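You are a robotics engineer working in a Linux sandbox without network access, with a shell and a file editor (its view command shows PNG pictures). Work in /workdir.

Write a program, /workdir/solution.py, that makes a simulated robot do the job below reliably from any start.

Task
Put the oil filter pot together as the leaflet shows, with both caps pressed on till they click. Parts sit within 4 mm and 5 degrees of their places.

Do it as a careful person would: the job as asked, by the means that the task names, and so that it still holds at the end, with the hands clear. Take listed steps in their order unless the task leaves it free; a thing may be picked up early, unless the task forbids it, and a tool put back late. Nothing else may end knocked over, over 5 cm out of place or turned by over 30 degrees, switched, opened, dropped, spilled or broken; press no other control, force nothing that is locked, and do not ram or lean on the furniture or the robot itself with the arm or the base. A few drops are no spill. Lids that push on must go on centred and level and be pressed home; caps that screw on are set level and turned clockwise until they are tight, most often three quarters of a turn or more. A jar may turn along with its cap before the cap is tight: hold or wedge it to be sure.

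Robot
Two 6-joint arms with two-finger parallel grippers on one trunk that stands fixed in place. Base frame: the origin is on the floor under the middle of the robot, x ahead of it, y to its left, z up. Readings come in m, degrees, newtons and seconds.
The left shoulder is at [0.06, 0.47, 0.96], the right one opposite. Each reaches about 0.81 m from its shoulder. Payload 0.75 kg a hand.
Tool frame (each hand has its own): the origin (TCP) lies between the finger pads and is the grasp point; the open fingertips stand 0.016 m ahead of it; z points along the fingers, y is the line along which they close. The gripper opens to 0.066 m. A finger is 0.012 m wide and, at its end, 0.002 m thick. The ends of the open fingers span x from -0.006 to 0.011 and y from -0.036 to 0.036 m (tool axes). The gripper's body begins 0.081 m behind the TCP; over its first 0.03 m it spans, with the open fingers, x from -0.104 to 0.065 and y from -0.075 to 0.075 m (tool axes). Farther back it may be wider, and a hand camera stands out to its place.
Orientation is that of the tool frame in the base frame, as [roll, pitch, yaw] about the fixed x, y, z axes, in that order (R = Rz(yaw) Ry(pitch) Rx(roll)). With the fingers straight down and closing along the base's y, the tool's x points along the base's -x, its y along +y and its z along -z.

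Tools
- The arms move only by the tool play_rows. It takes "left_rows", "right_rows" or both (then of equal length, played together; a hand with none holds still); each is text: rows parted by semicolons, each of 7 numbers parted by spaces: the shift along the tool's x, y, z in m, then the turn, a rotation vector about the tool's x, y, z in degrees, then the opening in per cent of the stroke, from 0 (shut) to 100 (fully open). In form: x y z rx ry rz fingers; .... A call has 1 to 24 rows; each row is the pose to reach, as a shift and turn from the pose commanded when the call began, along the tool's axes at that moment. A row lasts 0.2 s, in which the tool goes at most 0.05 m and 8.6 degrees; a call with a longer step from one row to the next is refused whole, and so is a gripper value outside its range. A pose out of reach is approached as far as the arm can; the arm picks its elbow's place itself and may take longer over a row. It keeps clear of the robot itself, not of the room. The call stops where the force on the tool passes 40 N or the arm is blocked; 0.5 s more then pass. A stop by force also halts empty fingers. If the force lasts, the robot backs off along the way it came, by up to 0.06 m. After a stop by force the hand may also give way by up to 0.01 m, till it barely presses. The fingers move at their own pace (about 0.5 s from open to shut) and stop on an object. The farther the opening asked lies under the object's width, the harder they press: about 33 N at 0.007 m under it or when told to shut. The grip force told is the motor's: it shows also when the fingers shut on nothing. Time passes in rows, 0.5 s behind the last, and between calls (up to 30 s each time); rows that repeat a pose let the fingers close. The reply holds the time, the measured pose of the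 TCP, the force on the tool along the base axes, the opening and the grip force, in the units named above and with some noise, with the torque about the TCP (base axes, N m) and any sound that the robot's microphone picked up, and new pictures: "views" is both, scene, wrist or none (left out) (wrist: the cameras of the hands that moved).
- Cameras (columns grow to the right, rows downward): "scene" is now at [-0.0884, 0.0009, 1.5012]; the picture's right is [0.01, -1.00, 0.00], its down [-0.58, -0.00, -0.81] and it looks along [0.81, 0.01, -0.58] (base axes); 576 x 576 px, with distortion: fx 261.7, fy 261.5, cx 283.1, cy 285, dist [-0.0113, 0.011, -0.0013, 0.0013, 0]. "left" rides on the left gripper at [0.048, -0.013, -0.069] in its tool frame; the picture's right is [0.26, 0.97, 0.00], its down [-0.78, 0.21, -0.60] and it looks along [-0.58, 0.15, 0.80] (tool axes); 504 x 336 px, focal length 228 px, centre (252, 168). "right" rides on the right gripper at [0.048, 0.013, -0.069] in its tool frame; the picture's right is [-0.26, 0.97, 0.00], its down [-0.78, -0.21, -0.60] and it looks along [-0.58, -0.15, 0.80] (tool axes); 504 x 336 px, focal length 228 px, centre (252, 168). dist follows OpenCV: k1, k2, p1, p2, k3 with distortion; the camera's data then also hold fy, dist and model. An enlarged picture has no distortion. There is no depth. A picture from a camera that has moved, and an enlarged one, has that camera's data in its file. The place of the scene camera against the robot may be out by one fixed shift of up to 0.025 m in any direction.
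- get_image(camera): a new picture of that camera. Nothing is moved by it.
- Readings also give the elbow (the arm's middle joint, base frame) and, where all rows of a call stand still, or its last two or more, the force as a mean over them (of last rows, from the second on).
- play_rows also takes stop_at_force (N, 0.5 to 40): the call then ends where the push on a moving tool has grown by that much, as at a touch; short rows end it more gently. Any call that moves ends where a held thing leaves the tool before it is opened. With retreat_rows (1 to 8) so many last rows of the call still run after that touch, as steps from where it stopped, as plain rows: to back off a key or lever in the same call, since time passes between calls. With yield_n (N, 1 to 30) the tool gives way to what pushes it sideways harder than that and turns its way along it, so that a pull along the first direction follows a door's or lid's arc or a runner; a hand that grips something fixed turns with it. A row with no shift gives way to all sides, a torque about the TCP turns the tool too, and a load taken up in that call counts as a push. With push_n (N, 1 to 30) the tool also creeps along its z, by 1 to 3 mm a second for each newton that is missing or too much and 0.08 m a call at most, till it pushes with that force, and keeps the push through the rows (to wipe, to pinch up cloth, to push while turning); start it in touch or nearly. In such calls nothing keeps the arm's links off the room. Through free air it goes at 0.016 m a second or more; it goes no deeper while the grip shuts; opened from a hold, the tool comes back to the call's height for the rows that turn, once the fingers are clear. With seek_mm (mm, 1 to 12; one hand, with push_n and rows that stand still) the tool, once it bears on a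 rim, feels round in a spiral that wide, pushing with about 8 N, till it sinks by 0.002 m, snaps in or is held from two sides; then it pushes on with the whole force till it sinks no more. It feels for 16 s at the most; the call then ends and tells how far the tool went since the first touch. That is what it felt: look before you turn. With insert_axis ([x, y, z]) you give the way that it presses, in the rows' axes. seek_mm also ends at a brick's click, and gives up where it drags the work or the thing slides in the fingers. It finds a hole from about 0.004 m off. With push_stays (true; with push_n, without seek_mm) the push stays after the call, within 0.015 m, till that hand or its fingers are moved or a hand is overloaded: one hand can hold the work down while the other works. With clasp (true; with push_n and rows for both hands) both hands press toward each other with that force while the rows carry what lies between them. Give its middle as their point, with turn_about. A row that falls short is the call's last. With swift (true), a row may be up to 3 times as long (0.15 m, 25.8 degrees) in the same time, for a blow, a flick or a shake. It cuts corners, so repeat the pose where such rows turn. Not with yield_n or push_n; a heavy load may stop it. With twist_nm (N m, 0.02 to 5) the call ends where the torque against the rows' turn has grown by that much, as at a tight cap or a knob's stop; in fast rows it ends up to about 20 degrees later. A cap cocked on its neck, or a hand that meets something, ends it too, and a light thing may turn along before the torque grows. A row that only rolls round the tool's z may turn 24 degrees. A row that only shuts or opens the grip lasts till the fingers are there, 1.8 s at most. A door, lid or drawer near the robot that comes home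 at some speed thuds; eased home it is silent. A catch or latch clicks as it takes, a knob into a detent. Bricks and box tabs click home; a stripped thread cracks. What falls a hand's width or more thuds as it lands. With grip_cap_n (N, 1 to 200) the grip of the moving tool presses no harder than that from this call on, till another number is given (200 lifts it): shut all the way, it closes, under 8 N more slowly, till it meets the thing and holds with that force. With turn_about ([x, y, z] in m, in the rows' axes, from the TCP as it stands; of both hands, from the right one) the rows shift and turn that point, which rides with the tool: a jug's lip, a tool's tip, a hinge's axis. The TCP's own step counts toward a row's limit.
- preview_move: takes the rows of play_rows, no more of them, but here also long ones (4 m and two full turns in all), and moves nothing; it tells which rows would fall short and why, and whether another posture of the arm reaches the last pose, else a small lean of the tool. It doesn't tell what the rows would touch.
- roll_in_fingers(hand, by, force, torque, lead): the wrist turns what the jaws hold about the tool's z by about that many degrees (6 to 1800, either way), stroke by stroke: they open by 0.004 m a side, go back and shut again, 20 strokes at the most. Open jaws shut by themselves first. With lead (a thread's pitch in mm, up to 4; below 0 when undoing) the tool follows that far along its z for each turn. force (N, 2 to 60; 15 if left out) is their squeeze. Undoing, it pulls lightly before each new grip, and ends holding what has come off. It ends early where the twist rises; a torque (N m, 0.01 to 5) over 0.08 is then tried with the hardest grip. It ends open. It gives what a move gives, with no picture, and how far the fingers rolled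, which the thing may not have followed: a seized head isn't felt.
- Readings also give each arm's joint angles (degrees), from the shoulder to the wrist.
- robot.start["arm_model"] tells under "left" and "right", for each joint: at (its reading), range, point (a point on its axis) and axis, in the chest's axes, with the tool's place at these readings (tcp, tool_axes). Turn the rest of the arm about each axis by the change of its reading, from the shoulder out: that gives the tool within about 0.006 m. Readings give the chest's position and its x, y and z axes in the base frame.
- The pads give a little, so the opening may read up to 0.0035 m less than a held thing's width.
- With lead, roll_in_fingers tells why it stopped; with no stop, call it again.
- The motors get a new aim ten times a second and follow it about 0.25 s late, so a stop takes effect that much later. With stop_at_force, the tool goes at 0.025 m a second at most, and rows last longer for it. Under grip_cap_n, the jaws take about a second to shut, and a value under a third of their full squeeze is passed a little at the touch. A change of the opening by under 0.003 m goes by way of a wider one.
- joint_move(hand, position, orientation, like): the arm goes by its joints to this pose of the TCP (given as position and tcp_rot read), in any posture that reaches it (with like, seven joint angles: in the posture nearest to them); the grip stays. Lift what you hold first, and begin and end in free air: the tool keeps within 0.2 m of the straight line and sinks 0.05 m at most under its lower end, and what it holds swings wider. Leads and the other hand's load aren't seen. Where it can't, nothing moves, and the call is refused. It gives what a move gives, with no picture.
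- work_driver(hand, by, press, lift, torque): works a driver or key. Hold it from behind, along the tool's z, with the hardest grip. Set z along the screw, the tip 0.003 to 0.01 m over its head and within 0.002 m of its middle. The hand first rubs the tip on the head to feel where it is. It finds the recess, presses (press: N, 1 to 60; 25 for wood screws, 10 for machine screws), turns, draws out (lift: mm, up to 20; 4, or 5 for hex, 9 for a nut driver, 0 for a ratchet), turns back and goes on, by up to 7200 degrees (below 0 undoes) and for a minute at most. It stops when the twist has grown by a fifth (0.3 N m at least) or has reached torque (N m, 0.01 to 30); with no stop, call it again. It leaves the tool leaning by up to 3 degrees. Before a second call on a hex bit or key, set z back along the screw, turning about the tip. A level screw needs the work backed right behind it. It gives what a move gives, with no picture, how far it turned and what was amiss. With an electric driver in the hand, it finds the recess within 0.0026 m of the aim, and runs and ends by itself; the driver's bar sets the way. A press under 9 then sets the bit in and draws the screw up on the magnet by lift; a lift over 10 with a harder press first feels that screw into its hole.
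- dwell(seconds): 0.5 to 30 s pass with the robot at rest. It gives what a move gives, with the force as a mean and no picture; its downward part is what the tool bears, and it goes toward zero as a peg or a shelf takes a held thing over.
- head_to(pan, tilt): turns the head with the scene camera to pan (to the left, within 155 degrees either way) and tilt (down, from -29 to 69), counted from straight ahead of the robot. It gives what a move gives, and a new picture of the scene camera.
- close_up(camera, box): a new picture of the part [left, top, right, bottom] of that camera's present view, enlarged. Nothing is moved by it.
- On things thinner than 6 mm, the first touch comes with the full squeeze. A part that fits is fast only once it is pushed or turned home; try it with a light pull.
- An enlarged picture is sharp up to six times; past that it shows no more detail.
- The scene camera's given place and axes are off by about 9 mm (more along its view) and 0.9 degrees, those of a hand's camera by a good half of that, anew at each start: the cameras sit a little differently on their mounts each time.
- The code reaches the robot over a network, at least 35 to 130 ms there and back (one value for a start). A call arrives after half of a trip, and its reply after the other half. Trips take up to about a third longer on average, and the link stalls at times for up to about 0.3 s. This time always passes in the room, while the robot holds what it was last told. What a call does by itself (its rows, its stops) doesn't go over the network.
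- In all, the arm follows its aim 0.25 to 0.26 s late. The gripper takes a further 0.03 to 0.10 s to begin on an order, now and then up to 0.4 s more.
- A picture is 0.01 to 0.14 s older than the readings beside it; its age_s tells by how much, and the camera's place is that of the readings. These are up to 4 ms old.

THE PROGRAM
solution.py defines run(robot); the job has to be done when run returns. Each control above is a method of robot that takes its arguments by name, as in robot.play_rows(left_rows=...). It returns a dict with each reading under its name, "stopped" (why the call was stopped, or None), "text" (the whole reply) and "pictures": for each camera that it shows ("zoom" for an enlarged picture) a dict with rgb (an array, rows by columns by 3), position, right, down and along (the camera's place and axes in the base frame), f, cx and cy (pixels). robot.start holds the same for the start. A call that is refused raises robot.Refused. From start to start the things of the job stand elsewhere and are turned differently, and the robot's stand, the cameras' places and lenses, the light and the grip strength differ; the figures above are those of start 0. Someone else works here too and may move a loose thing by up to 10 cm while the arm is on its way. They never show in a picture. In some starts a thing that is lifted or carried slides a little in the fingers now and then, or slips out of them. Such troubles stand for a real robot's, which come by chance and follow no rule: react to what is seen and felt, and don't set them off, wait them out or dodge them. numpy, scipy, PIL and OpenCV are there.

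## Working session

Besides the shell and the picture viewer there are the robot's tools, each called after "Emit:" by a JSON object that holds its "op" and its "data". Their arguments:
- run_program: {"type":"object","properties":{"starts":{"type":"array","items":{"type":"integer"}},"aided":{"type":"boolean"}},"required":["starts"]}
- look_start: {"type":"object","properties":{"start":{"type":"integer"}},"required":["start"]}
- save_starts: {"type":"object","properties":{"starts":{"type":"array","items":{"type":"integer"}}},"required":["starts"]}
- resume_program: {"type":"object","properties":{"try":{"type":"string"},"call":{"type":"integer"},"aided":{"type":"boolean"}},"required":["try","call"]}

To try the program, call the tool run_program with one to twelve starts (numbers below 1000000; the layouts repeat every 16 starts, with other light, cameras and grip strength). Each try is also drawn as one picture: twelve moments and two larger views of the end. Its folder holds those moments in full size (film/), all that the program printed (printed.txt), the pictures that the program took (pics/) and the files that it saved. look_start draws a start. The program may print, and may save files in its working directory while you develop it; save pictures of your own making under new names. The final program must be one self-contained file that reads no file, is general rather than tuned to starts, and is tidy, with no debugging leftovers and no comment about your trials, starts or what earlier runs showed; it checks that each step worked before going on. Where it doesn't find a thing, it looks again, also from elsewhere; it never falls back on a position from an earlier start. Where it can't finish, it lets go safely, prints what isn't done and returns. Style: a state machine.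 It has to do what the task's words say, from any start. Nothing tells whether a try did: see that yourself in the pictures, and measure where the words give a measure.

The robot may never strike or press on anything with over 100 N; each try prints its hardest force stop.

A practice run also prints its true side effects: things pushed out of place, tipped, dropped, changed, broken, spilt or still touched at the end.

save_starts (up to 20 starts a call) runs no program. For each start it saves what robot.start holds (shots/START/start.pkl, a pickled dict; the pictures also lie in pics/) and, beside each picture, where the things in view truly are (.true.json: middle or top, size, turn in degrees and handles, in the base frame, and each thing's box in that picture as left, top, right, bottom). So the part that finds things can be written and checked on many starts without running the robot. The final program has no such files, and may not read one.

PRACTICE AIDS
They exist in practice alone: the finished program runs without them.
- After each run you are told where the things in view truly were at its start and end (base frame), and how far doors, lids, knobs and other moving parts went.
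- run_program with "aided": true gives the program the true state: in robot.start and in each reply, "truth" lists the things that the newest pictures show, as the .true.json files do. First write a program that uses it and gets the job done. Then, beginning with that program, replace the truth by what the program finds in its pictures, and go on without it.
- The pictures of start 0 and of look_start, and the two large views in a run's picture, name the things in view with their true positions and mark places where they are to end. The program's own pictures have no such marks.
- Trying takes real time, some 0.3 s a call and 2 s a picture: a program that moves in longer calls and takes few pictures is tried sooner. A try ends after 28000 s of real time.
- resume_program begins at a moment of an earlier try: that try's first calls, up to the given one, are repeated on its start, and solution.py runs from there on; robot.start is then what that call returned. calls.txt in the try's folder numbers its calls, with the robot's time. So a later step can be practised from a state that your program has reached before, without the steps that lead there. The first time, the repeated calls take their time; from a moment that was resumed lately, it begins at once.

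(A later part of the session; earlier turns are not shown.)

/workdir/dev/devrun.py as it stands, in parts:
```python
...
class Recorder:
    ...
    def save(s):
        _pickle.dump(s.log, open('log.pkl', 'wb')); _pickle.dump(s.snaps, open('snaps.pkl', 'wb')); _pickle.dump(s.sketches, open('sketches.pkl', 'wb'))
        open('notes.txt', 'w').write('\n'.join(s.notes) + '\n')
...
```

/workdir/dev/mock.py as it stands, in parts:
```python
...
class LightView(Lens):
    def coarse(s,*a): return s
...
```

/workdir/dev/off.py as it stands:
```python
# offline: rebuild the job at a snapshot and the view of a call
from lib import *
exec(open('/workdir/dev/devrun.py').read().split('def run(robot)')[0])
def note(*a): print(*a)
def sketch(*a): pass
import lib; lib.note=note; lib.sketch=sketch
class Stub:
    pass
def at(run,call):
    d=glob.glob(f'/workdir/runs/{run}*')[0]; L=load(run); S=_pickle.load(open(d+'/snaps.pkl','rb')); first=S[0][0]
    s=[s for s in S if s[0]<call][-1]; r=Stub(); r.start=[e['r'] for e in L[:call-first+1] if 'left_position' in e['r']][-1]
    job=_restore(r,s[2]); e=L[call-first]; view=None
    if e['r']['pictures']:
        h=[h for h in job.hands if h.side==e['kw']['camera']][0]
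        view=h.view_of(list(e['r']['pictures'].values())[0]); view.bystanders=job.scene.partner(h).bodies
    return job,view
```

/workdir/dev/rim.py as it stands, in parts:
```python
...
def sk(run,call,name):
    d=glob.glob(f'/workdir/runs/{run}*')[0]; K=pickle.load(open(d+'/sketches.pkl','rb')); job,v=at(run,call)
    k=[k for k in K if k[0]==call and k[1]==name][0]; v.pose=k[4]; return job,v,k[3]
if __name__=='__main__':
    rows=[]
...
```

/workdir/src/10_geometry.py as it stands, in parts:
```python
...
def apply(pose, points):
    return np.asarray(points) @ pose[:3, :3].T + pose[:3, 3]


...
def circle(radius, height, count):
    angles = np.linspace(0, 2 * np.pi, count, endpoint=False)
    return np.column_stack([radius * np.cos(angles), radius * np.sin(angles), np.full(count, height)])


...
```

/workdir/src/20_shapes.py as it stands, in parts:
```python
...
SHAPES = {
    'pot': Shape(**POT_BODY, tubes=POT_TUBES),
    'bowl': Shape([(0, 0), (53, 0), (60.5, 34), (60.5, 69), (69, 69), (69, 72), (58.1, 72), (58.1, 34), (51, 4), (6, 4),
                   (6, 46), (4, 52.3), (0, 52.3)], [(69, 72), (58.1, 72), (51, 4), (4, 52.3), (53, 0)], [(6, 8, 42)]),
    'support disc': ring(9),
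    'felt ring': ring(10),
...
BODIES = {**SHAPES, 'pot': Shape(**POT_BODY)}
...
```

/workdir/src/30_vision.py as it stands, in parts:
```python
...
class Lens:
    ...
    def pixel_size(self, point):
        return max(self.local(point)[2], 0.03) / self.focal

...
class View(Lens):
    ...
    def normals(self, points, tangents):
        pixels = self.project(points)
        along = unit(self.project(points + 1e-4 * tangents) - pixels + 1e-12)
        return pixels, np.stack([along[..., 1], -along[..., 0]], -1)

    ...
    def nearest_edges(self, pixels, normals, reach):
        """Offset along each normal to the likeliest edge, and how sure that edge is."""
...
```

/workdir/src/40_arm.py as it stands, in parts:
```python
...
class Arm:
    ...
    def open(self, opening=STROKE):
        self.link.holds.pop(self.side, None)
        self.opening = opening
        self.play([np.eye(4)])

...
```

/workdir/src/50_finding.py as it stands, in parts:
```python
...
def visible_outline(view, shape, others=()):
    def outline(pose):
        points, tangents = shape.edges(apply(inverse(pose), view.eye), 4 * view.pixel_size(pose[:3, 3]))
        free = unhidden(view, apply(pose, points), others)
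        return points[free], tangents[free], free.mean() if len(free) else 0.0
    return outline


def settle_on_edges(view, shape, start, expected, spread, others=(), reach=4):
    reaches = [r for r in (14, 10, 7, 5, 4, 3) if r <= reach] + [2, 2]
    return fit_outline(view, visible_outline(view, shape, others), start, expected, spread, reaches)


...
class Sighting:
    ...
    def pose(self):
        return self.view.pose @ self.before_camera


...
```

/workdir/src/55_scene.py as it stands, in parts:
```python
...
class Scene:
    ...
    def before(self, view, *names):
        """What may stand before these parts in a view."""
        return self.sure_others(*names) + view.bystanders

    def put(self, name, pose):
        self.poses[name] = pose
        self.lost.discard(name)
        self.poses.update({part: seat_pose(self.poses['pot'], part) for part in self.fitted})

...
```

View /tmp/a.png

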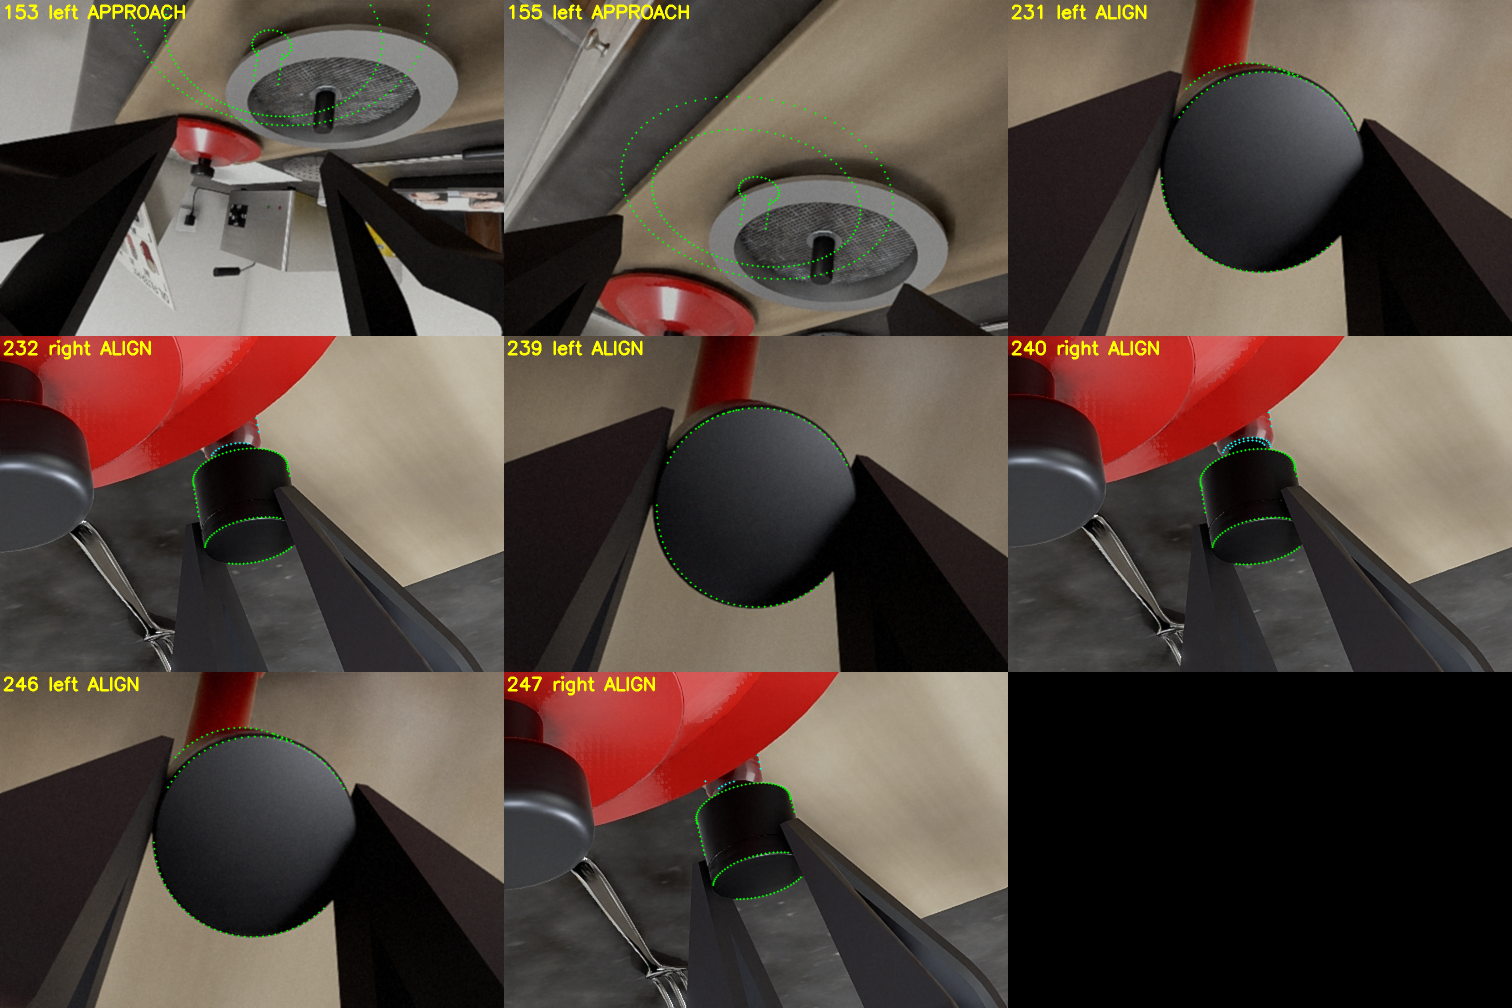

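Emit:
{"op": "run_program", "data": {"starts": [15,2]}}

```text
start 15: the program ran to its end; ended at 533 s after 276 calls; force stops 0; side effects: none; picture: runs/025_start15/film.png
truly, at the start (base frame, m): oil filter pot middle [0.46, 0.118, 0.988], turned -90.0 degrees; filter bowl middle [0.475, 0.581, 0.962], turned -180.0 degrees; support disc middle [0.352, 0.251, 0.93], turned -179.0 degrees; felt filter ring middle [0.53, 0.354, 0.931], turned -176.0 degrees; charcoal cartridge middle [0.361, 0.388, 0.935], turned -100.0 degrees; mesh strainer middle [0.445, -0.098, 0.941], turned -90.0 degrees; oil pot lid middle [0.445, -0.27, 0.951], turned -90.0 degrees; spout cap middle [0.356, 0.098, 0.935], turned -17.0 degrees; oil pot leaflet middle [0.462, -0.603, 1.047], turned -92.0 degrees; oil pot board middle [0.445, 0.12, 0.92], turned -90.0 degrees; sheet of paper towel middle [0.655, -0.46, 0.914], its own corners [[0.58, -0.32, 0.914], [0.58, -0.6, 0.914], [0.73, -0.6, 0.914], [0.73, -0.32, 0.915]], 100% lying open
truly, at the end (base frame, m): oil filter pot middle [0.405, 0.214, 0.988], turned -94.0 degrees; filter bowl middle [0.404, 0.215, 1.018], turned -96.0 degrees; mesh strainer middle [0.404, 0.216, 1.055], turned -156.0 degrees; oil pot lid middle [0.404, 0.216, 1.075], turned -96.0 degrees; spout cap middle [0.412, 0.32, 1.038], turned -153.0 degrees; oil pot leaflet middle [0.462, -0.603, 1.047], turned -92.0 degrees
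truly, parts that move: utensil drawer slides from 0 (shut) to 380 (open) mm: 0 at the start, 0 to 0 on the way, 0 at the end; middle drawer slides from 0 (shut) to 380 (open) mm: 0 at the start, 0 to 0 on the way, 0 at the end; narrow drawer slides from 0 (shut) to 380 (open) mm: 0 at the start, 0 to 0 on the way, 0 at the end
Done: all parts are in place, and both caps have clicked.

start 2: the program ran to its end; ended at 396 s after 223 calls; force stops 0; side effects: none; picture: runs/025_start2/film.png
truly, at the start (base frame, m): oil filter pot middle [0.408, 0.077, 0.988], turned -90.0 degrees; filter bowl middle [0.345, 0.488, 0.962], turned 150.0 degrees; support disc middle [0.506, 0.425, 0.927], turned -116.0 degrees; felt filter ring middle [0.44, 0.319, 0.931], turned 169.0 degrees; charcoal cartridge middle [0.345, 0.345, 0.935], turned -90.0 degrees; mesh strainer middle [0.392, -0.138, 0.941], turned -90.0 degrees; oil pot lid middle [0.39, -0.31, 0.951], turned -90.0 degrees; clamp cap middle [0.506, 0.118, 0.928], turned -77.0 degrees; spout cap middle [0.482, 0.254, 0.935], turned 104.0 degrees; oil pot leaflet middle [0.412, -0.664, 1.047], turned -93.0 degrees; oil pot board middle [0.393, 0.08, 0.92], turned -90.0 degrees; sheet of paper towel middle [0.605, -0.51, 0.914], its own corners [[0.53, -0.37, 0.914], [0.53, -0.65, 0.914], [0.68, -0.65, 0.914], [0.68, -0.37, 0.915]], 100% lying open; tongs middle [0.6, 0.195, 0.929], turned -86.0 degrees; deep fryer heat dial middle [0.698, -0.615, 1.004], turned to 270.0 degrees (shut 270.0, open 0.0)
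truly, at the end (base frame, m): oil filter pot middle [0.408, 0.077, 0.988], turned -91.0 degrees; filter bowl middle [0.406, 0.08, 1.018], turned 79.0 degrees; support disc middle [0.406, 0.079, 0.99], turned 133.0 degrees; felt filter ring middle [0.406, 0.08, 1.0], turned 44.0 degrees; charcoal cartridge middle [0.406, 0.08, 1.014], turned 107.0 degrees; mesh strainer middle [0.406, 0.079, 1.055], turned -38.0 degrees; oil pot lid middle [0.406, 0.08, 1.075], turned -33.0 degrees; clamp cap middle [0.406, 0.08, 1.031], turned -125.0 degrees; spout cap middle [0.41, 0.183, 1.038], turned -134.0 degrees
truly, parts that move: deep fryer heat dial turns from 270 (shut) to 0 (open) degrees: 270 at the start, 270 to 270 on the way, 270 at the end; utensil drawer slides from 0 (shut) to 380 (open) mm: 0 at the start, 0 to 0 on the way, 0 at the end; middle drawer slides from 0 (shut) to 380 (open) mm: 0 at the start, 0 to 0 on the way, 0 at the end
Done: all parts are in place, and both caps have clicked.
```

```bash
cd /workdir; ls runs | tail -3; for r in 025_start15 025_start2; do echo "## $r"; cut -c1-150 runs/$r/notes.txt | grep "PLAN\|SITS\|False$\|search\|votes\|HEARD\|short\|DROP\|slid\|spout [0-9]\|REACH" | grep -v "inserted\|SITS.*True\|push"; done
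```

```text
024_start4
025_start15
025_start2
## 025_start15
25 spout 88 0.74 -0.01
25 votes support disc 9 0.6
25 votes felt ring 9 0.95
25 votes cartridge 9 0.75
25 votes clamp cap 8 1.45
25 votes spout cap 8 1.27
25 PLAN support disc left False 4.6 lean 0 [469. 426. 926.]
38 PLAN pot left False 0.2 lean 10 [409. 207. 926.]
45 slid None [-0.5  0.2  5.1] 0.0027
46 slid [ 0.9 -0.8 -0.8] 0.0023
48 search pot left 0.73 0.9 [0.44 0.19 1.05]
53 spout 84 0.56 0.05
53 PLAN bowl left True 0.3 lean 0 [411. 203. 983.]
76 PLAN support disc left True 3.4 lean 5 [ 410.  203. 1014.]
78 closely left support disc False
80 closely left support disc False
80 search support disc left 0.8 0.68 [0.47 0.47 0.94]
82 PLAN support disc left True 5.1 lean 25 [ 410.  203. 1026.]
101 PLAN felt ring left True 2.9 lean 5 [ 411.  203. 1014.]
120 PLAN cartridge left True 2.9 lean 5 [ 411.  204. 1012.]
141 PLAN clamp cap left True 2.5 lean 25 [ 411.  204. 1024.]
162 HEARD snap
167 PLAN strainer left True 3.8 lean 40 [ 408.  202. 1041.]
196 PLAN lid right False 2.8 lean 15 [405. -13. 926.]
209 PLAN lid left True 1.4 lean 20 [ 408.  204. 1051.]
248 PLAN spout cap left True 2.1 lean 25 [ 420.  307. 1029.]
268 HEARD snap
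## 025_start2
25 spout 88 0.39 -0.18
25 votes support disc 9 0.99
25 votes felt ring 5 1.57
25 votes cartridge 5 1.2
25 votes clamp cap 2 1.26
25 votes spout cap 5 1.32
25 PLAN bowl left True 1.5 lean 20 [411.  74. 982.]
46 PLAN support disc left True 3.7 lean 15 [ 406.   70. 1022.]
65 PLAN felt ring left True 3.4 lean 15 [ 405.   70. 1022.]
85 PLAN cartridge left True 3.5 lean 15 [ 405.   70. 1020.]
107 PLAN clamp cap left True 4.8 lean 30 [ 405.   70. 1023.]
122 HEARD snap
127 PLAN strainer right True 4.8 lean 40 [ 404.   73. 1040.]
150 PLAN lid right True 5.8 lean 45 [ 407.   76. 1049.]
187 PLAN spout cap left True 0.8 lean 0 [ 411.  182. 1028.]
214 HEARD snap
```

```bash
cd /workdir && ls runs/025_start15 runs/025_start15/film; python3 -c "
from PIL import Image
a=Image.open('runs/025_start15/film.png').crop((120,600,520,1000)).resize((800,800),Image.LANCZOS); b=Image.open('runs/025_start2/film.png').crop((120,600,520,1000)).resize((800,800),Image.LANCZOS)
c=Image.new('RGB',(1600,800)); c.paste(a,(0,0)); c.paste(b,(800,0)); c.crop((0,150,1600,650)).save('/tmp/a.png')"
```

```text
runs/025_start15:
calls.txt
film
film.png
log.pkl
notes.txt
pics
printed.txt
sketches.pkl
snaps.pkl
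solution.py

runs/025_start15/film:
00_0s.png
01_29s.png
02_76s.png
03_106s.png
04_125s.png
05_165s.png
06_200s.png
07_255s.png
08_298s.png
09_372s.png
10_442s.png
11_533s.png
```

View /tmp/a.png

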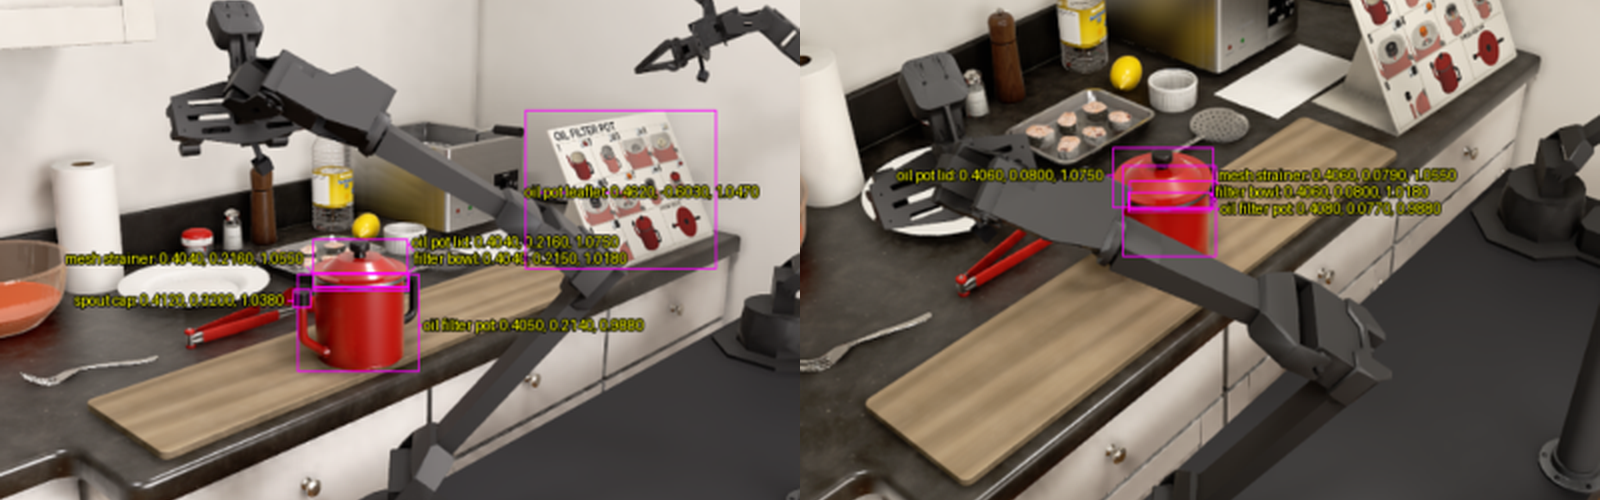

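Emit:
{"op": "run_program", "data": {"starts": [5,6,7]}}

```text
start 5: the program ran to its end; ended at 411 s after 245 calls; force stops 0; side effects: none; picture: runs/026_start5/film.png
truly, at the start (base frame, m): oil filter pot middle [0.465, 0.029, 0.988], turned -91.0 degrees; filter bowl middle [0.464, 0.45, 0.962], turned 1.0 degrees; support disc middle [0.558, 0.218, 0.929], turned 118.0 degrees; felt filter ring middle [0.535, 0.326, 0.931], turned 168.0 degrees; charcoal cartridge middle [0.38, 0.333, 0.935], turned -22.0 degrees; mesh strainer middle [0.446, -0.186, 0.941], turned -91.0 degrees; oil pot lid middle [0.414, -0.376, 0.951], turned -71.0 degrees; clamp cap middle [0.477, 0.21, 0.933], turned -148.0 degrees; spout cap middle [0.47, 0.272, 0.935], turned -8.0 degrees; oil pot leaflet middle [0.451, -0.717, 1.047], turned -89.0 degrees; oil pot board middle [0.45, 0.032, 0.92], turned -91.0 degrees; tongs middle [0.65, 0.145, 0.929], turned -86.0 degrees; sheet of paper towel middle [0.655, -0.56, 0.914], its own corners [[0.58, -0.42, 0.914], [0.58, -0.7, 0.914], [0.73, -0.7, 0.914], [0.73, -0.42, 0.915]], 100% lying open
truly, at the end (base frame, m): oil filter pot middle [0.417, 0.057, 0.988], turned -92.0 degrees; filter bowl middle [0.416, 0.058, 1.018], turned -51.0 degrees; support disc middle [0.416, 0.059, 0.99], turned 51.0 degrees; felt filter ring middle [0.416, 0.059, 1.0], turned 147.0 degrees; charcoal cartridge middle [0.416, 0.058, 1.014], turned -123.0 degrees; mesh strainer middle [0.416, 0.058, 1.055], turned -32.0 degrees; oil pot lid middle [0.417, 0.057, 1.075], turned -13.0 degrees; clamp cap middle [0.416, 0.058, 1.031], turned -119.0 degrees; spout cap middle [0.42, 0.163, 1.038], turned 131.0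 degrees
truly, parts that move: utensil drawer slides from 0 (shut) to 380 (open) mm: 0 at the start, 0 to 0 on the way, 0 at the end; middle drawer slides from 0 (shut) to 380 (open) mm: 0 at the start, 0 to 0 on the way, 0 at the end; narrow drawer slides from 0 (shut) to 380 (open) mm: 0 at the start, 0 to 0 on the way, 0 at the end
Done: all parts are in place, and both caps have clicked.

start 6: the program ran to its end; ended at 460 s after 280 calls; force stops 0; side effects: none; picture: runs/026_start6/film.png
truly, at the start (base frame, m): oil filter pot middle [0.467, 0.122, 0.988], turned -89.0 degrees; filter bowl middle [0.4, 0.531, 0.962], turned -94.0 degrees; support disc middle [0.355, 0.051, 0.93], turned 168.0 degrees; felt filter ring middle [0.535, 0.396, 0.931], turned 124.0 degrees; charcoal cartridge middle [0.527, 0.531, 0.935], turned -21.0 degrees; mesh strainer middle [0.457, -0.094, 0.941], turned -89.0 degrees; oil pot lid middle [0.461, -0.266, 0.951], turned -89.0 degrees; clamp cap middle [0.563, 0.322, 0.927], turned 120.0 degrees; spout cap middle [0.376, 0.379, 0.935], turned 42.0 degrees; oil pot leaflet middle [0.46, -0.616, 1.047], turned -94.0 degrees; oil pot board middle [0.452, 0.124, 0.92], turned -89.0 degrees; sheet of paper towel middle [0.655, -0.46, 0.914], its own corners [[0.58, -0.32, 0.914], [0.58, -0.6, 0.914], [0.73, -0.6, 0.914], [0.73, -0.32, 0.915]], 100% lying open
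truly, at the end (base frame, m): oil filter pot middle [0.467, 0.121, 0.988], turned -89.0 degrees; filter bowl middle [0.468, 0.122, 1.018], turned -132.0 degrees; mesh strainer middle [0.468, 0.122, 1.055], turned -165.0 degrees; oil pot lid middle [0.467, 0.123, 1.075], turned -77.0 degrees; spout cap middle [0.465, 0.228, 1.038], turned -146.0 degrees; oil pot leaflet middle [0.46, -0.616, 1.047], turned -94.0 degrees
truly, parts that move: utensil drawer slides from 0 (shut) to 380 (open) mm: 0 at the start, 0 to 0 on the way, 0 at the end; middle drawer slides from 0 (shut) to 380 (open) mm: 0 at the start, 0 to 0 on the way, 0 at the end; narrow drawer slides from 0 (shut) to 380 (open) mm: 0 at the start, 0 to 0 on the way, 0 at the end
Done: all parts are in place, and both caps have clicked.

start 7: the program ran to its end; ended at 411 s after 221 calls; force stops 0; side effects: none; picture: runs/026_start7/film.png
truly, at the start (base frame, m): oil filter pot middle [0.483, 0.007, 0.988], turned 44.0 degrees; filter bowl middle [0.562, 0.39, 0.962], turned 1.0 degrees; support disc middle [0.428, 0.384, 0.93], turned -16.0 degrees; felt filter ring middle [0.546, 0.272, 0.931], turned -173.0 degrees; charcoal cartridge middle [0.426, 0.277, 0.935], turned 20.0 degrees; mesh strainer middle [0.508, -0.219, 0.941], turned -90.0 degrees; oil pot lid middle [0.492, -0.403, 0.951], turned -14.0 degrees; clamp cap middle [0.442, 0.189, 0.933], turned -170.0 degrees; spout cap middle [0.507, 0.17, 0.935], turned -163.0 degrees; oil pot leaflet middle [0.51, -0.742, 1.047], turned -89.0 degrees
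truly, at the end (base frame, m): oil filter pot middle [0.474, 0.055, 0.988], turned 20.0 degrees; filter bowl middle [0.473, 0.054, 1.018], turned -40.0 degrees; charcoal cartridge middle [0.473, 0.054, 1.014], turned 34.0 degrees; mesh strainer middle [0.508, -0.219, 0.941], turned -90.0 degrees; oil pot lid middle [0.492, -0.403, 0.951], turned -14.0 degrees; clamp cap middle [0.442, 0.189, 0.933], turned -170.0 degrees; spout cap middle [0.507, 0.17, 0.935], turned -163.0 degrees
truly, parts that move: utensil drawer slides from 0 (shut) to 380 (open) mm: 0 at the start, 0 to 0 on the way, 0 at the end; middle drawer slides from 0 (shut) to 380 (open) mm: 0 at the start, 0 to 0 on the way, 0 at the end; narrow drawer slides from 0 (shut) to 380 (open) mm: 0 at the start, 0 to 0 on the way, 0 at the end
Trouble: the cartridge isn't to be found.
Not done: cartridge, clamp cap, strainer, lid, spout cap not in place.
```

```bash
cd /workdir/dev; export OMP_NUM_THREADS=1 OPENBLAS_NUM_THREADS=1; cut -c1-140 ../runs/026_start7/notes.txt | grep -v " go \|nudged" | awk '/PLAN cartridge/{p=1} p' | head -70
```

```text
110 PLAN cartridge left True 5.3 lean 25 [ 479.   57. 1022.]
110 == APPROACH 370s cpu 56
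112 closely left cartridge [-2.2 -1.2  1.7 -1.9  2.8]
112 == GRASP 378s cpu 57
117 down False [0.5 0.1 2.3] 0.0514 True
118 == CARRY 391s cpu 57
119 == ALIGN 399s cpu 57
120    left cartridge sup 0.50 0.45 seen 0.74 [-8.   2.  14.7 12.1 21.8]
120    left bowl sup 0.76 0.50 seen 0.33 [ 0.1 -0.3  0.7 -0.1 -0.3]
120 measured [1] [-1.3 -0.4 -0. ] 138.4 0.8
120 face right 0.4 0.72
120 == ALIGN 402s cpu 58
121    left cartridge sup 0.44 0.37 seen 0.81 [ 0.8  0.4 -0.3 -0.5 -0.5]
121    left bowl sup 0.78 0.57 seen 0.33 [-0.1  0.1 -0.1  0.  -0. ]
122    right cartridge sup 0.71 0.30 seen 0.65 [ 4.8  5.7 -0.6 -0.2  0.2]
122    right bowl sup 0.82 0.74 seen 0.68 [2.6 2.5 1.3 0.8 0.4]
122 measured [1, 0, 1] [-2.9 -4.2 -0. ] 136.7 0.2
126    left cartridge sup 0.48 0.37 seen 0.85 [  1.1  -7.3   4.  -22.6 -25.1]
126    left bowl sup 0.80 0.71 seen 0.42 [-0.3  0.3 -0.1 -0.1 -0.2]
127    right cartridge sup 0.72 0.59 seen 0.62 [ 3.  -0.1  2.3  1.1 -0.9]
127    right bowl sup 0.85 0.81 seen 0.61 [2.7 2.3 1.4 0.6 0.4]
127 measured [1, 0, 1] [-0.4  1.1 -0. ] 115.3 1.6
127 == INSERT 420s cpu 60
128 inserted False 95.9 95.9 [7.0, -7.0, 2.2] [-0.3 -1.6 -0. ] False
128 == RELEASE 424s cpu 60
130 == INSPECT 427s cpu 60
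132    left cartridge sup 0.46 0.30 seen 0.71 [ 0.9 -1.1  1.7 -4.7 -3.8]
132    left bowl sup 0.80 0.69 seen 0.53 [ 0.3 -0.4  0.2 -0.2 -0.1]
133    right cartridge sup 0.49 0.27 seen 0.41 [-1.3 -5.9  7.8  2.6  6.5]
133    right bowl sup 0.83 0.78 seen 0.75 [3.1 1.8 1.5 0.6 0.5]
133 measured [1, 1] [ 0.3 -0.3  0. ] 78.3 0.1
133 face left 0.84 1.0
135    left cartridge sup 0.54 0.41 seen 0.89 [-0.2  0.8  0.5  0.2  0.6]
135    left bowl sup 0.87 0.86 seen 0.68 [ 0.2  0.3 -0.  -0.1 -0.1]
135 measured [1] [ 0.5 -0.   0. ] 78.3 0.2
135 SITS cartridge False False
135 == CHOOSE 447s cpu 61
135 == SEARCH 447s cpu 61
135 search cartridge right 0.5 0.68 [ 0.58 -0.01  0.94]
136 search cartridge left 0.66 0.65 [0.55 0.15 0.95]
138 search cartridge right 0.72 0.73 [ 0.42 -0.05  0.94]
140 search cartridge left 0.58 0.87 [0.53 0.4  0.94]
142 search cartridge left 0.64 0.82 [0.58 0.59 0.94]
144 search cartridge right 0.64 0.95 [ 0.64 -0.46  0.94]
146 search cartridge right 0.69 0.68 [ 0.65 -0.2   0.94]
148 search cartridge left 0.48 0.82 [0.55 0.15 0.95]
151 search cartridge right 0.72 1.0 [ 0.46 -0.5   0.94]
154 search cartridge left 0.65 0.75 [0.45 0.59 0.94]
158 closely left cartridge [-0.3 -0.1  0.2  0.2  0. ]
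158 == CHOOSE 530s cpu 68
158 PLAN cartridge left True 5.2 lean 25 [ 479.   57. 1022.]
158 == APPROACH 531s cpu 69
160 closely left cartridge False
160 face left 0.84 1.0
162 closely left cartridge False
162 == SEARCH 539s cpu 69
162 search cartridge left 0.72 0.51 [0.48 0.46 0.94]
163 search cartridge left 0.72 0.81 [0.48 0.46 0.94]
165 search cartridge left 0.63 0.88 [0.53 0.34 0.95]
167 search cartridge right 0.62 0.96 [ 0.62 -0.05  0.94]
170 search cartridge left 0.64 0.91 [0.58 0.59 0.94]
172 search cartridge right 0.66 0.95 [ 0.64 -0.46  0.94]
174 search cartridge left 0.63 0.88 [0.63 0.19 0.94]
176 search cartridge right 0.75 1.0 [ 0.46 -0.5   0.94]
178 search cartridge right 0.69 0.88 [ 0.66 -0.29  0.94]
181 search cartridge left 0.64 0.86 [0.46 0.58 0.94]
183 search cartridge right 0.72 0.97 [ 0.46 -0.1   0.95]
185 search cartridge left 0.74 0.86 [0.43 0.21 0.94]
187 search cartridge left 0.67 0.79 [0.66 0.43 0.94]
189 search cartridge right 0.78 0.85 [ 0.4  -0.28  0.94]
```

```bash
cd /workdir/dev && export OMP_NUM_THREADS=1 OPENBLAS_NUM_THREADS=1; cat sk.py | head -30; sed -i 's/glob.glob(f.\/workdir\/runs\/{run}\*.)/glob.glob(f"\/workdir\/runs\/{run}*")/' sk.py; python3 sk.py 026_start7 112,121,122,126,127,132,133,135,158 0 3 560
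```

```text
# sk.py RUN FROM TO [cols width]: pictures of a run with the fitted outlines
from lib import *
d=glob.glob(f'/workdir/runs/{sys.argv[1]}*')[0]; L=load(sys.argv[1]); K=pickle.load(open(d+'/sketches.pkl','rb')); first=pickle.load(open(d+'/snaps.pkl','rb'))[0][0]
ims=[]; pick=[int(x) for x in sys.argv[2].split(',')] if ',' in sys.argv[2] else range(int(sys.argv[2]),int(sys.argv[3])+1)
for i,e in enumerate(L):
    if i+first in pick and i:
        for p in e['r']['pictures'].values():
            im=cv2.resize(p['rgb'],None,fx=2,fy=2,interpolation=cv2.INTER_CUBIC)
            for n,k in enumerate([k for k in K if k[0]==i]):
                for u in (k[2]+.5)*2-.5: cv2.circle(im,(int(u[0]*16),int(u[1]*16)),26,[(0,255,0),(0,255,255),(255,0,255)][n%3],-1,cv2.LINE_AA,4)
            cv2.putText(im,f"{i+first} {e['kw']['camera']} {e['tag']}",(5,36),0,1.2,(255,255,0),3); ims.append(im)
cols=int(sys.argv[4]) if len(sys.argv)>4 else 4
sv('/tmp/a.png',tile(ims,cols,int(sys.argv[5]) if len(sys.argv)>5 else 450)); print(len(ims))
9
```

View /tmp/a.png

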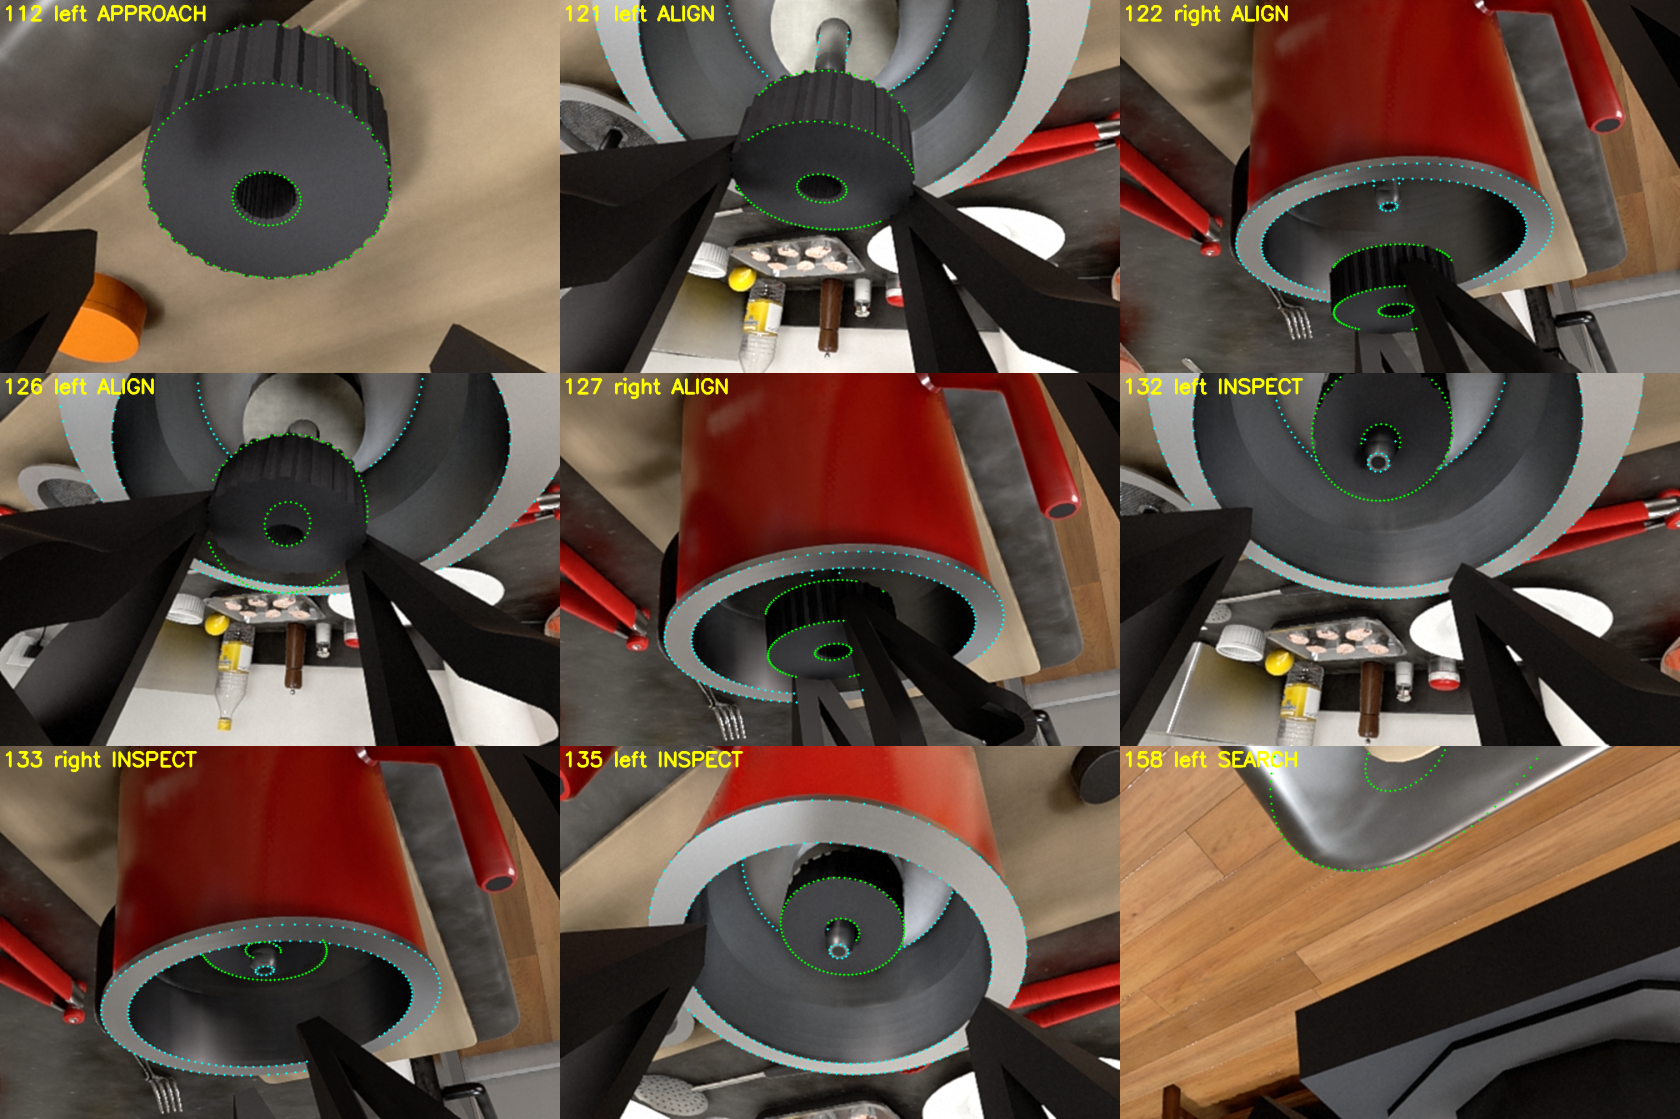

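```bash
cd /workdir/dev && export OMP_NUM_THREADS=1 OPENBLAS_NUM_THREADS=1; cat > sup.py <<'E'
from rim import *
def others_of(job,v,name):
    S=job.scene; o=S.before(v,name,'bowl','pot')+[(SHAPES['bowl'],job.host),(BODIES['pot'],S.poses['pot'])]; return o
def show(run,call,name,W=520):
    job,v,P=sk(run,call,name); S=job.scene
    if job.plan and job.link.holds: S.put(name,P)
    o=others_of(job,v,name); v0=v
    v=v.coarse(P[:3,3],BODIES[name].ripple)
    fit=settle_on_edges(v,BODIES[name],P,P,[.002]*3+[1,1,1],o,3)
    p,t,seen=visible_outline(v,BODIES[name],o)(fit.pose)
    u,n=v.normals(apply(fit.pose,p),t@fit.pose[:3,:3].T); of,s=v.nearest_edges(u,n,2)
    b=np.minimum(1.6*s,1)*np.exp(-(of/1.2)**2)
    lo=np.maximum(u.min(0)-12,0).astype(int); hi=(u.max(0)+12).astype(int); c=v.rgb[lo[1]:hi[1],lo[0]:hi[0]]; k=W/max(c.shape[:2])
    im=cv2.resize((255*(c/255)**.5).astype(np.uint8),None,fx=k,fy=k,interpolation=cv2.INTER_CUBIC)
    for q,bb in zip(u,b): cv2.circle(im,tuple(int(x) for x in (q-lo+.5)*k),3,(int(255*(1-bb)),int(255*bb),int(255*(bb<.3))),-1)
    print(run,call,'sup %.2f %.2f seen %.2f px %.2f (%.2f) grain %.4f (%.4f)'%(fit.support,fit.least,fit.seen,v.pixel_size(P[:3,3])*1e3,v0.pixel_size(P[:3,3])*1e3,v.grain,v0.grain), 'sure %.2f'%np.minimum(1.6*s,1).mean())
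    return np.pad(im,((0,W+2-im.shape[0]),(0,W+2-im.shape[1]),(0,0)))
if __name__=='__main__':
    sv('/tmp/a.png',np.hstack([show('026_start7',c,'cartridge') for c in (121,132,135)]))
E
python3 sup.py
```

```text
026_start7 121 sup 0.45 0.38 seen 0.82 px 0.85 (0.37) grain 0.0097 (0.0050) sure 0.54
026_start7 132 sup 0.44 0.28 seen 0.69 px 0.85 (0.47) grain 0.0073 (0.0048) sure 0.61
026_start7 135 sup 0.60 0.51 seen 0.73 px 0.85 (0.51) grain 0.0055 (0.0042) sure 0.63
```

View /tmp/a.png

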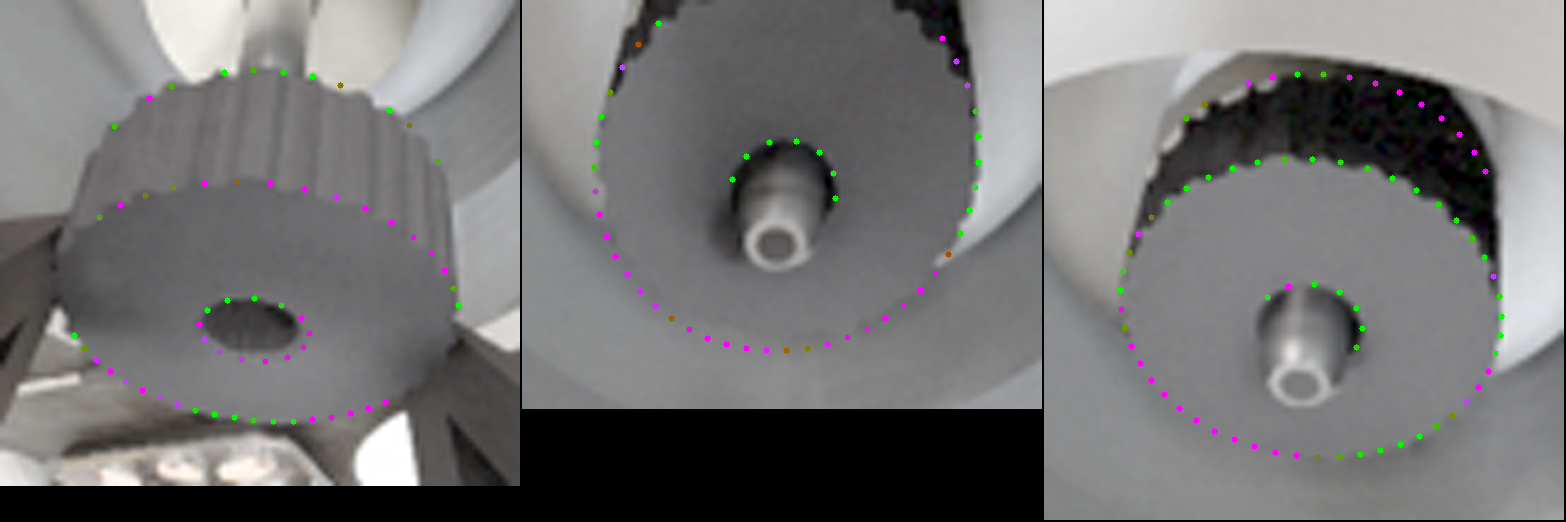

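```bash
cd /workdir/dev && cat > margins.py <<'E'
import glob,re,sys,collections,numpy as np
T=collections.defaultdict(list)
for d in sorted(glob.glob('/workdir/runs/0[2-9]*')):
    if d.split('/')[-1]<(sys.argv[1] if len(sys.argv)>1 else '021') or not glob.glob(d+'/notes.txt'): continue
    st=None;part=None
    for l in open(d+'/notes.txt'):
        m=re.match(r'\d+ == (\w+)',l)
        if m: st=m[1]
        m=re.match(r'\d+ PLAN (.*) (left|right) ',l)
        if m: part,hand=m[1],m[2]
        m=re.match(r'(\d+)    (left|right) (.*) sup (\S+) (\S+) seen (\S+)',l)
        if m and float(m[6])>0.16: T[part,st,m[3],'own' if m[2]==hand else 'other'].append((float(m[4]),float(m[5]),d.split('/')[-1]+':'+m[1]))
for k in sorted(T):
    v=sorted(T[k]); s=np.array([x[0] for x in v]); print('%-13s %-8s %-13s %-6s'%k,'n%3d'%len(s),'min %.2f p20 %.2f med %.2f'%(s[0],np.percentile(s,20),np.median(s)),'least min %.2f'%min(x[1] for x in v),v[0][2])
E
python3 margins.py
```

```text
bowl          ALIGN    bowl          other  n 38 min 0.56 p20 0.60 med 0.72 least min 0.47 023_start13:216
bowl          ALIGN    bowl          own    n 38 min 0.58 p20 0.65 med 0.69 least min 0.40 023_start13:176
bowl          ALIGN    pot           other  n 38 min 0.55 p20 0.71 med 0.72 least min 0.48 022_start0:81
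bowl          INSPECT  bowl          other  n 19 min 0.79 p20 0.83 med 0.85 least min 0.68 026_start6:52
bowl          INSPECT  bowl          own    n 19 min 0.66 p20 0.84 med 0.85 least min 0.58 026_start6:51
bowl          INSPECT  pot           other  n 16 min 0.33 p20 0.79 med 0.81 least min 0.04 022_start0:87
cartridge     ALIGN    bowl          other  n 10 min 0.67 p20 0.76 med 0.83 least min 0.61 026_start6:107
cartridge     ALIGN    bowl          own    n 35 min 0.70 p20 0.77 med 0.82 least min 0.50 026_start6:106
cartridge     ALIGN    cartridge     other  n 10 min 0.60 p20 0.64 med 0.70 least min 0.30 026_start6:111
cartridge     ALIGN    cartridge     own    n 35 min 0.44 p20 0.52 med 0.61 least min 0.02 026_start7:121
cartridge     INSPECT  bowl          other  n  5 min 0.74 p20 0.76 med 0.83 least min 0.60 026_start6:117
cartridge     INSPECT  bowl          own    n 10 min 0.61 p20 0.73 med 0.81 least min 0.50 026_start6:116
cartridge     INSPECT  cartridge     other  n  5 min 0.38 p20 0.47 med 0.55 least min 0.26 026_start6:117
cartridge     INSPECT  cartridge     own    n 10 min 0.46 p20 0.54 med 0.64 least min 0.30 026_start7:132
clamp cap     ALIGN    bowl          own    n 18 min 0.62 p20 0.80 med 0.82 least min 0.52 026_start6:126
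clamp cap     ALIGN    clamp cap     own    n 18 min 0.82 p20 0.84 med 0.90 least min 0.32 025_start15:153
clamp cap     INSPECT  bowl          own    n  8 min 0.72 p20 0.79 med 0.85 least min 0.59 026_start6:137
clamp cap     INSPECT  clamp cap     own    n  8 min 0.90 p20 0.93 med 0.94 least min 0.80 024_start4:151
felt ring     ALIGN    bowl          own    n 18 min 0.67 p20 0.74 med 0.81 least min 0.57 026_start6:85
felt ring     ALIGN    felt ring     own    n 18 min 0.73 p20 0.76 med 0.79 least min 0.52 026_start6:85
felt ring     INSPECT  bowl          own    n  9 min 0.71 p20 0.79 med 0.82 least min 0.62 026_start6:95
felt ring     INSPECT  felt ring     own    n  9 min 0.72 p20 0.79 med 0.85 least min 0.35 022_start0:126
lid           ALIGN    lid           other  n 28 min 0.60 p20 0.70 med 0.74 least min 0.51 023_start13:526
lid           ALIGN    lid           own    n 28 min 0.54 p20 0.59 med 0.66 least min 0.29 024_start4:192
lid           ALIGN    strainer      other  n 20 min 0.45 p20 0.68 med 0.78 least min 0.18 026_start6:197
lid           INSPECT  lid           other  n  9 min 0.68 p20 0.70 med 0.73 least min 0.58 026_start6:218
lid           INSPECT  lid           own    n  9 min 0.63 p20 0.65 med 0.69 least min 0.49 026_start5:213
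lid           INSPECT  strainer      other  n  1 min 0.69 p20 0.69 med 0.69 least min 0.22 026_start6:218
spout cap     ALIGN    spout         other  n 22 min 0.33 p20 0.69 med 0.77 least min 0.13 026_start6:262
spout cap     ALIGN    spout         own    n 17 min 0.20 p20 0.84 med 0.86 least min 0.05 023_start13:565
spout cap     ALIGN    spout cap     other  n 30 min 0.55 p20 0.73 med 0.77 least min 0.40 026_start5:232
spout cap     ALIGN    spout cap     own    n 30 min 0.64 p20 0.74 med 0.82 least min 0.39 023_start13:575
spout cap     INSPECT  spout         other  n  1 min 0.97 p20 0.97 med 0.97 least min 0.97 023_start13:598
spout cap     INSPECT  spout cap     other  n  8 min 0.71 p20 0.72 med 0.80 least min 0.56 025_start15:274
spout cap     INSPECT  spout cap     own    n  8 min 0.78 p20 0.80 med 0.82 least min 0.69 021_start1:323
strainer      ALIGN    bowl          other  n 13 min 0.71 p20 0.77 med 0.87 least min 0.64 026_start6:155
strainer      ALIGN    strainer      other  n 16 min 0.67 p20 0.74 med 0.82 least min 0.60 026_start6:155
strainer      ALIGN    strainer      own    n 16 min 0.69 p20 0.73 med 0.82 least min 0.58 026_start6:158
strainer      INSPECT  strainer      other  n  8 min 0.76 p20 0.80 med 0.88 least min 0.72 026_start6:166
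strainer      INSPECT  strainer      own    n  8 min 0.81 p20 0.84 med 0.86 least min 0.75 026_start6:165
support disc  ALIGN    bowl          own    n 18 min 0.67 p20 0.79 med 0.81 least min 0.59 026_start6:65
support disc  ALIGN    support disc  own    n 18 min 0.58 p20 0.69 med 0.76 least min 0.45 026_start7:84
support disc  INSPECT  bowl          own    n  9 min 0.67 p20 0.76 med 0.77 least min 0.56 026_start6:73
support disc  INSPECT  support disc  own    n  9 min 0.74 p20 0.77 med 0.82 least min 0.51 026_start5:81
```

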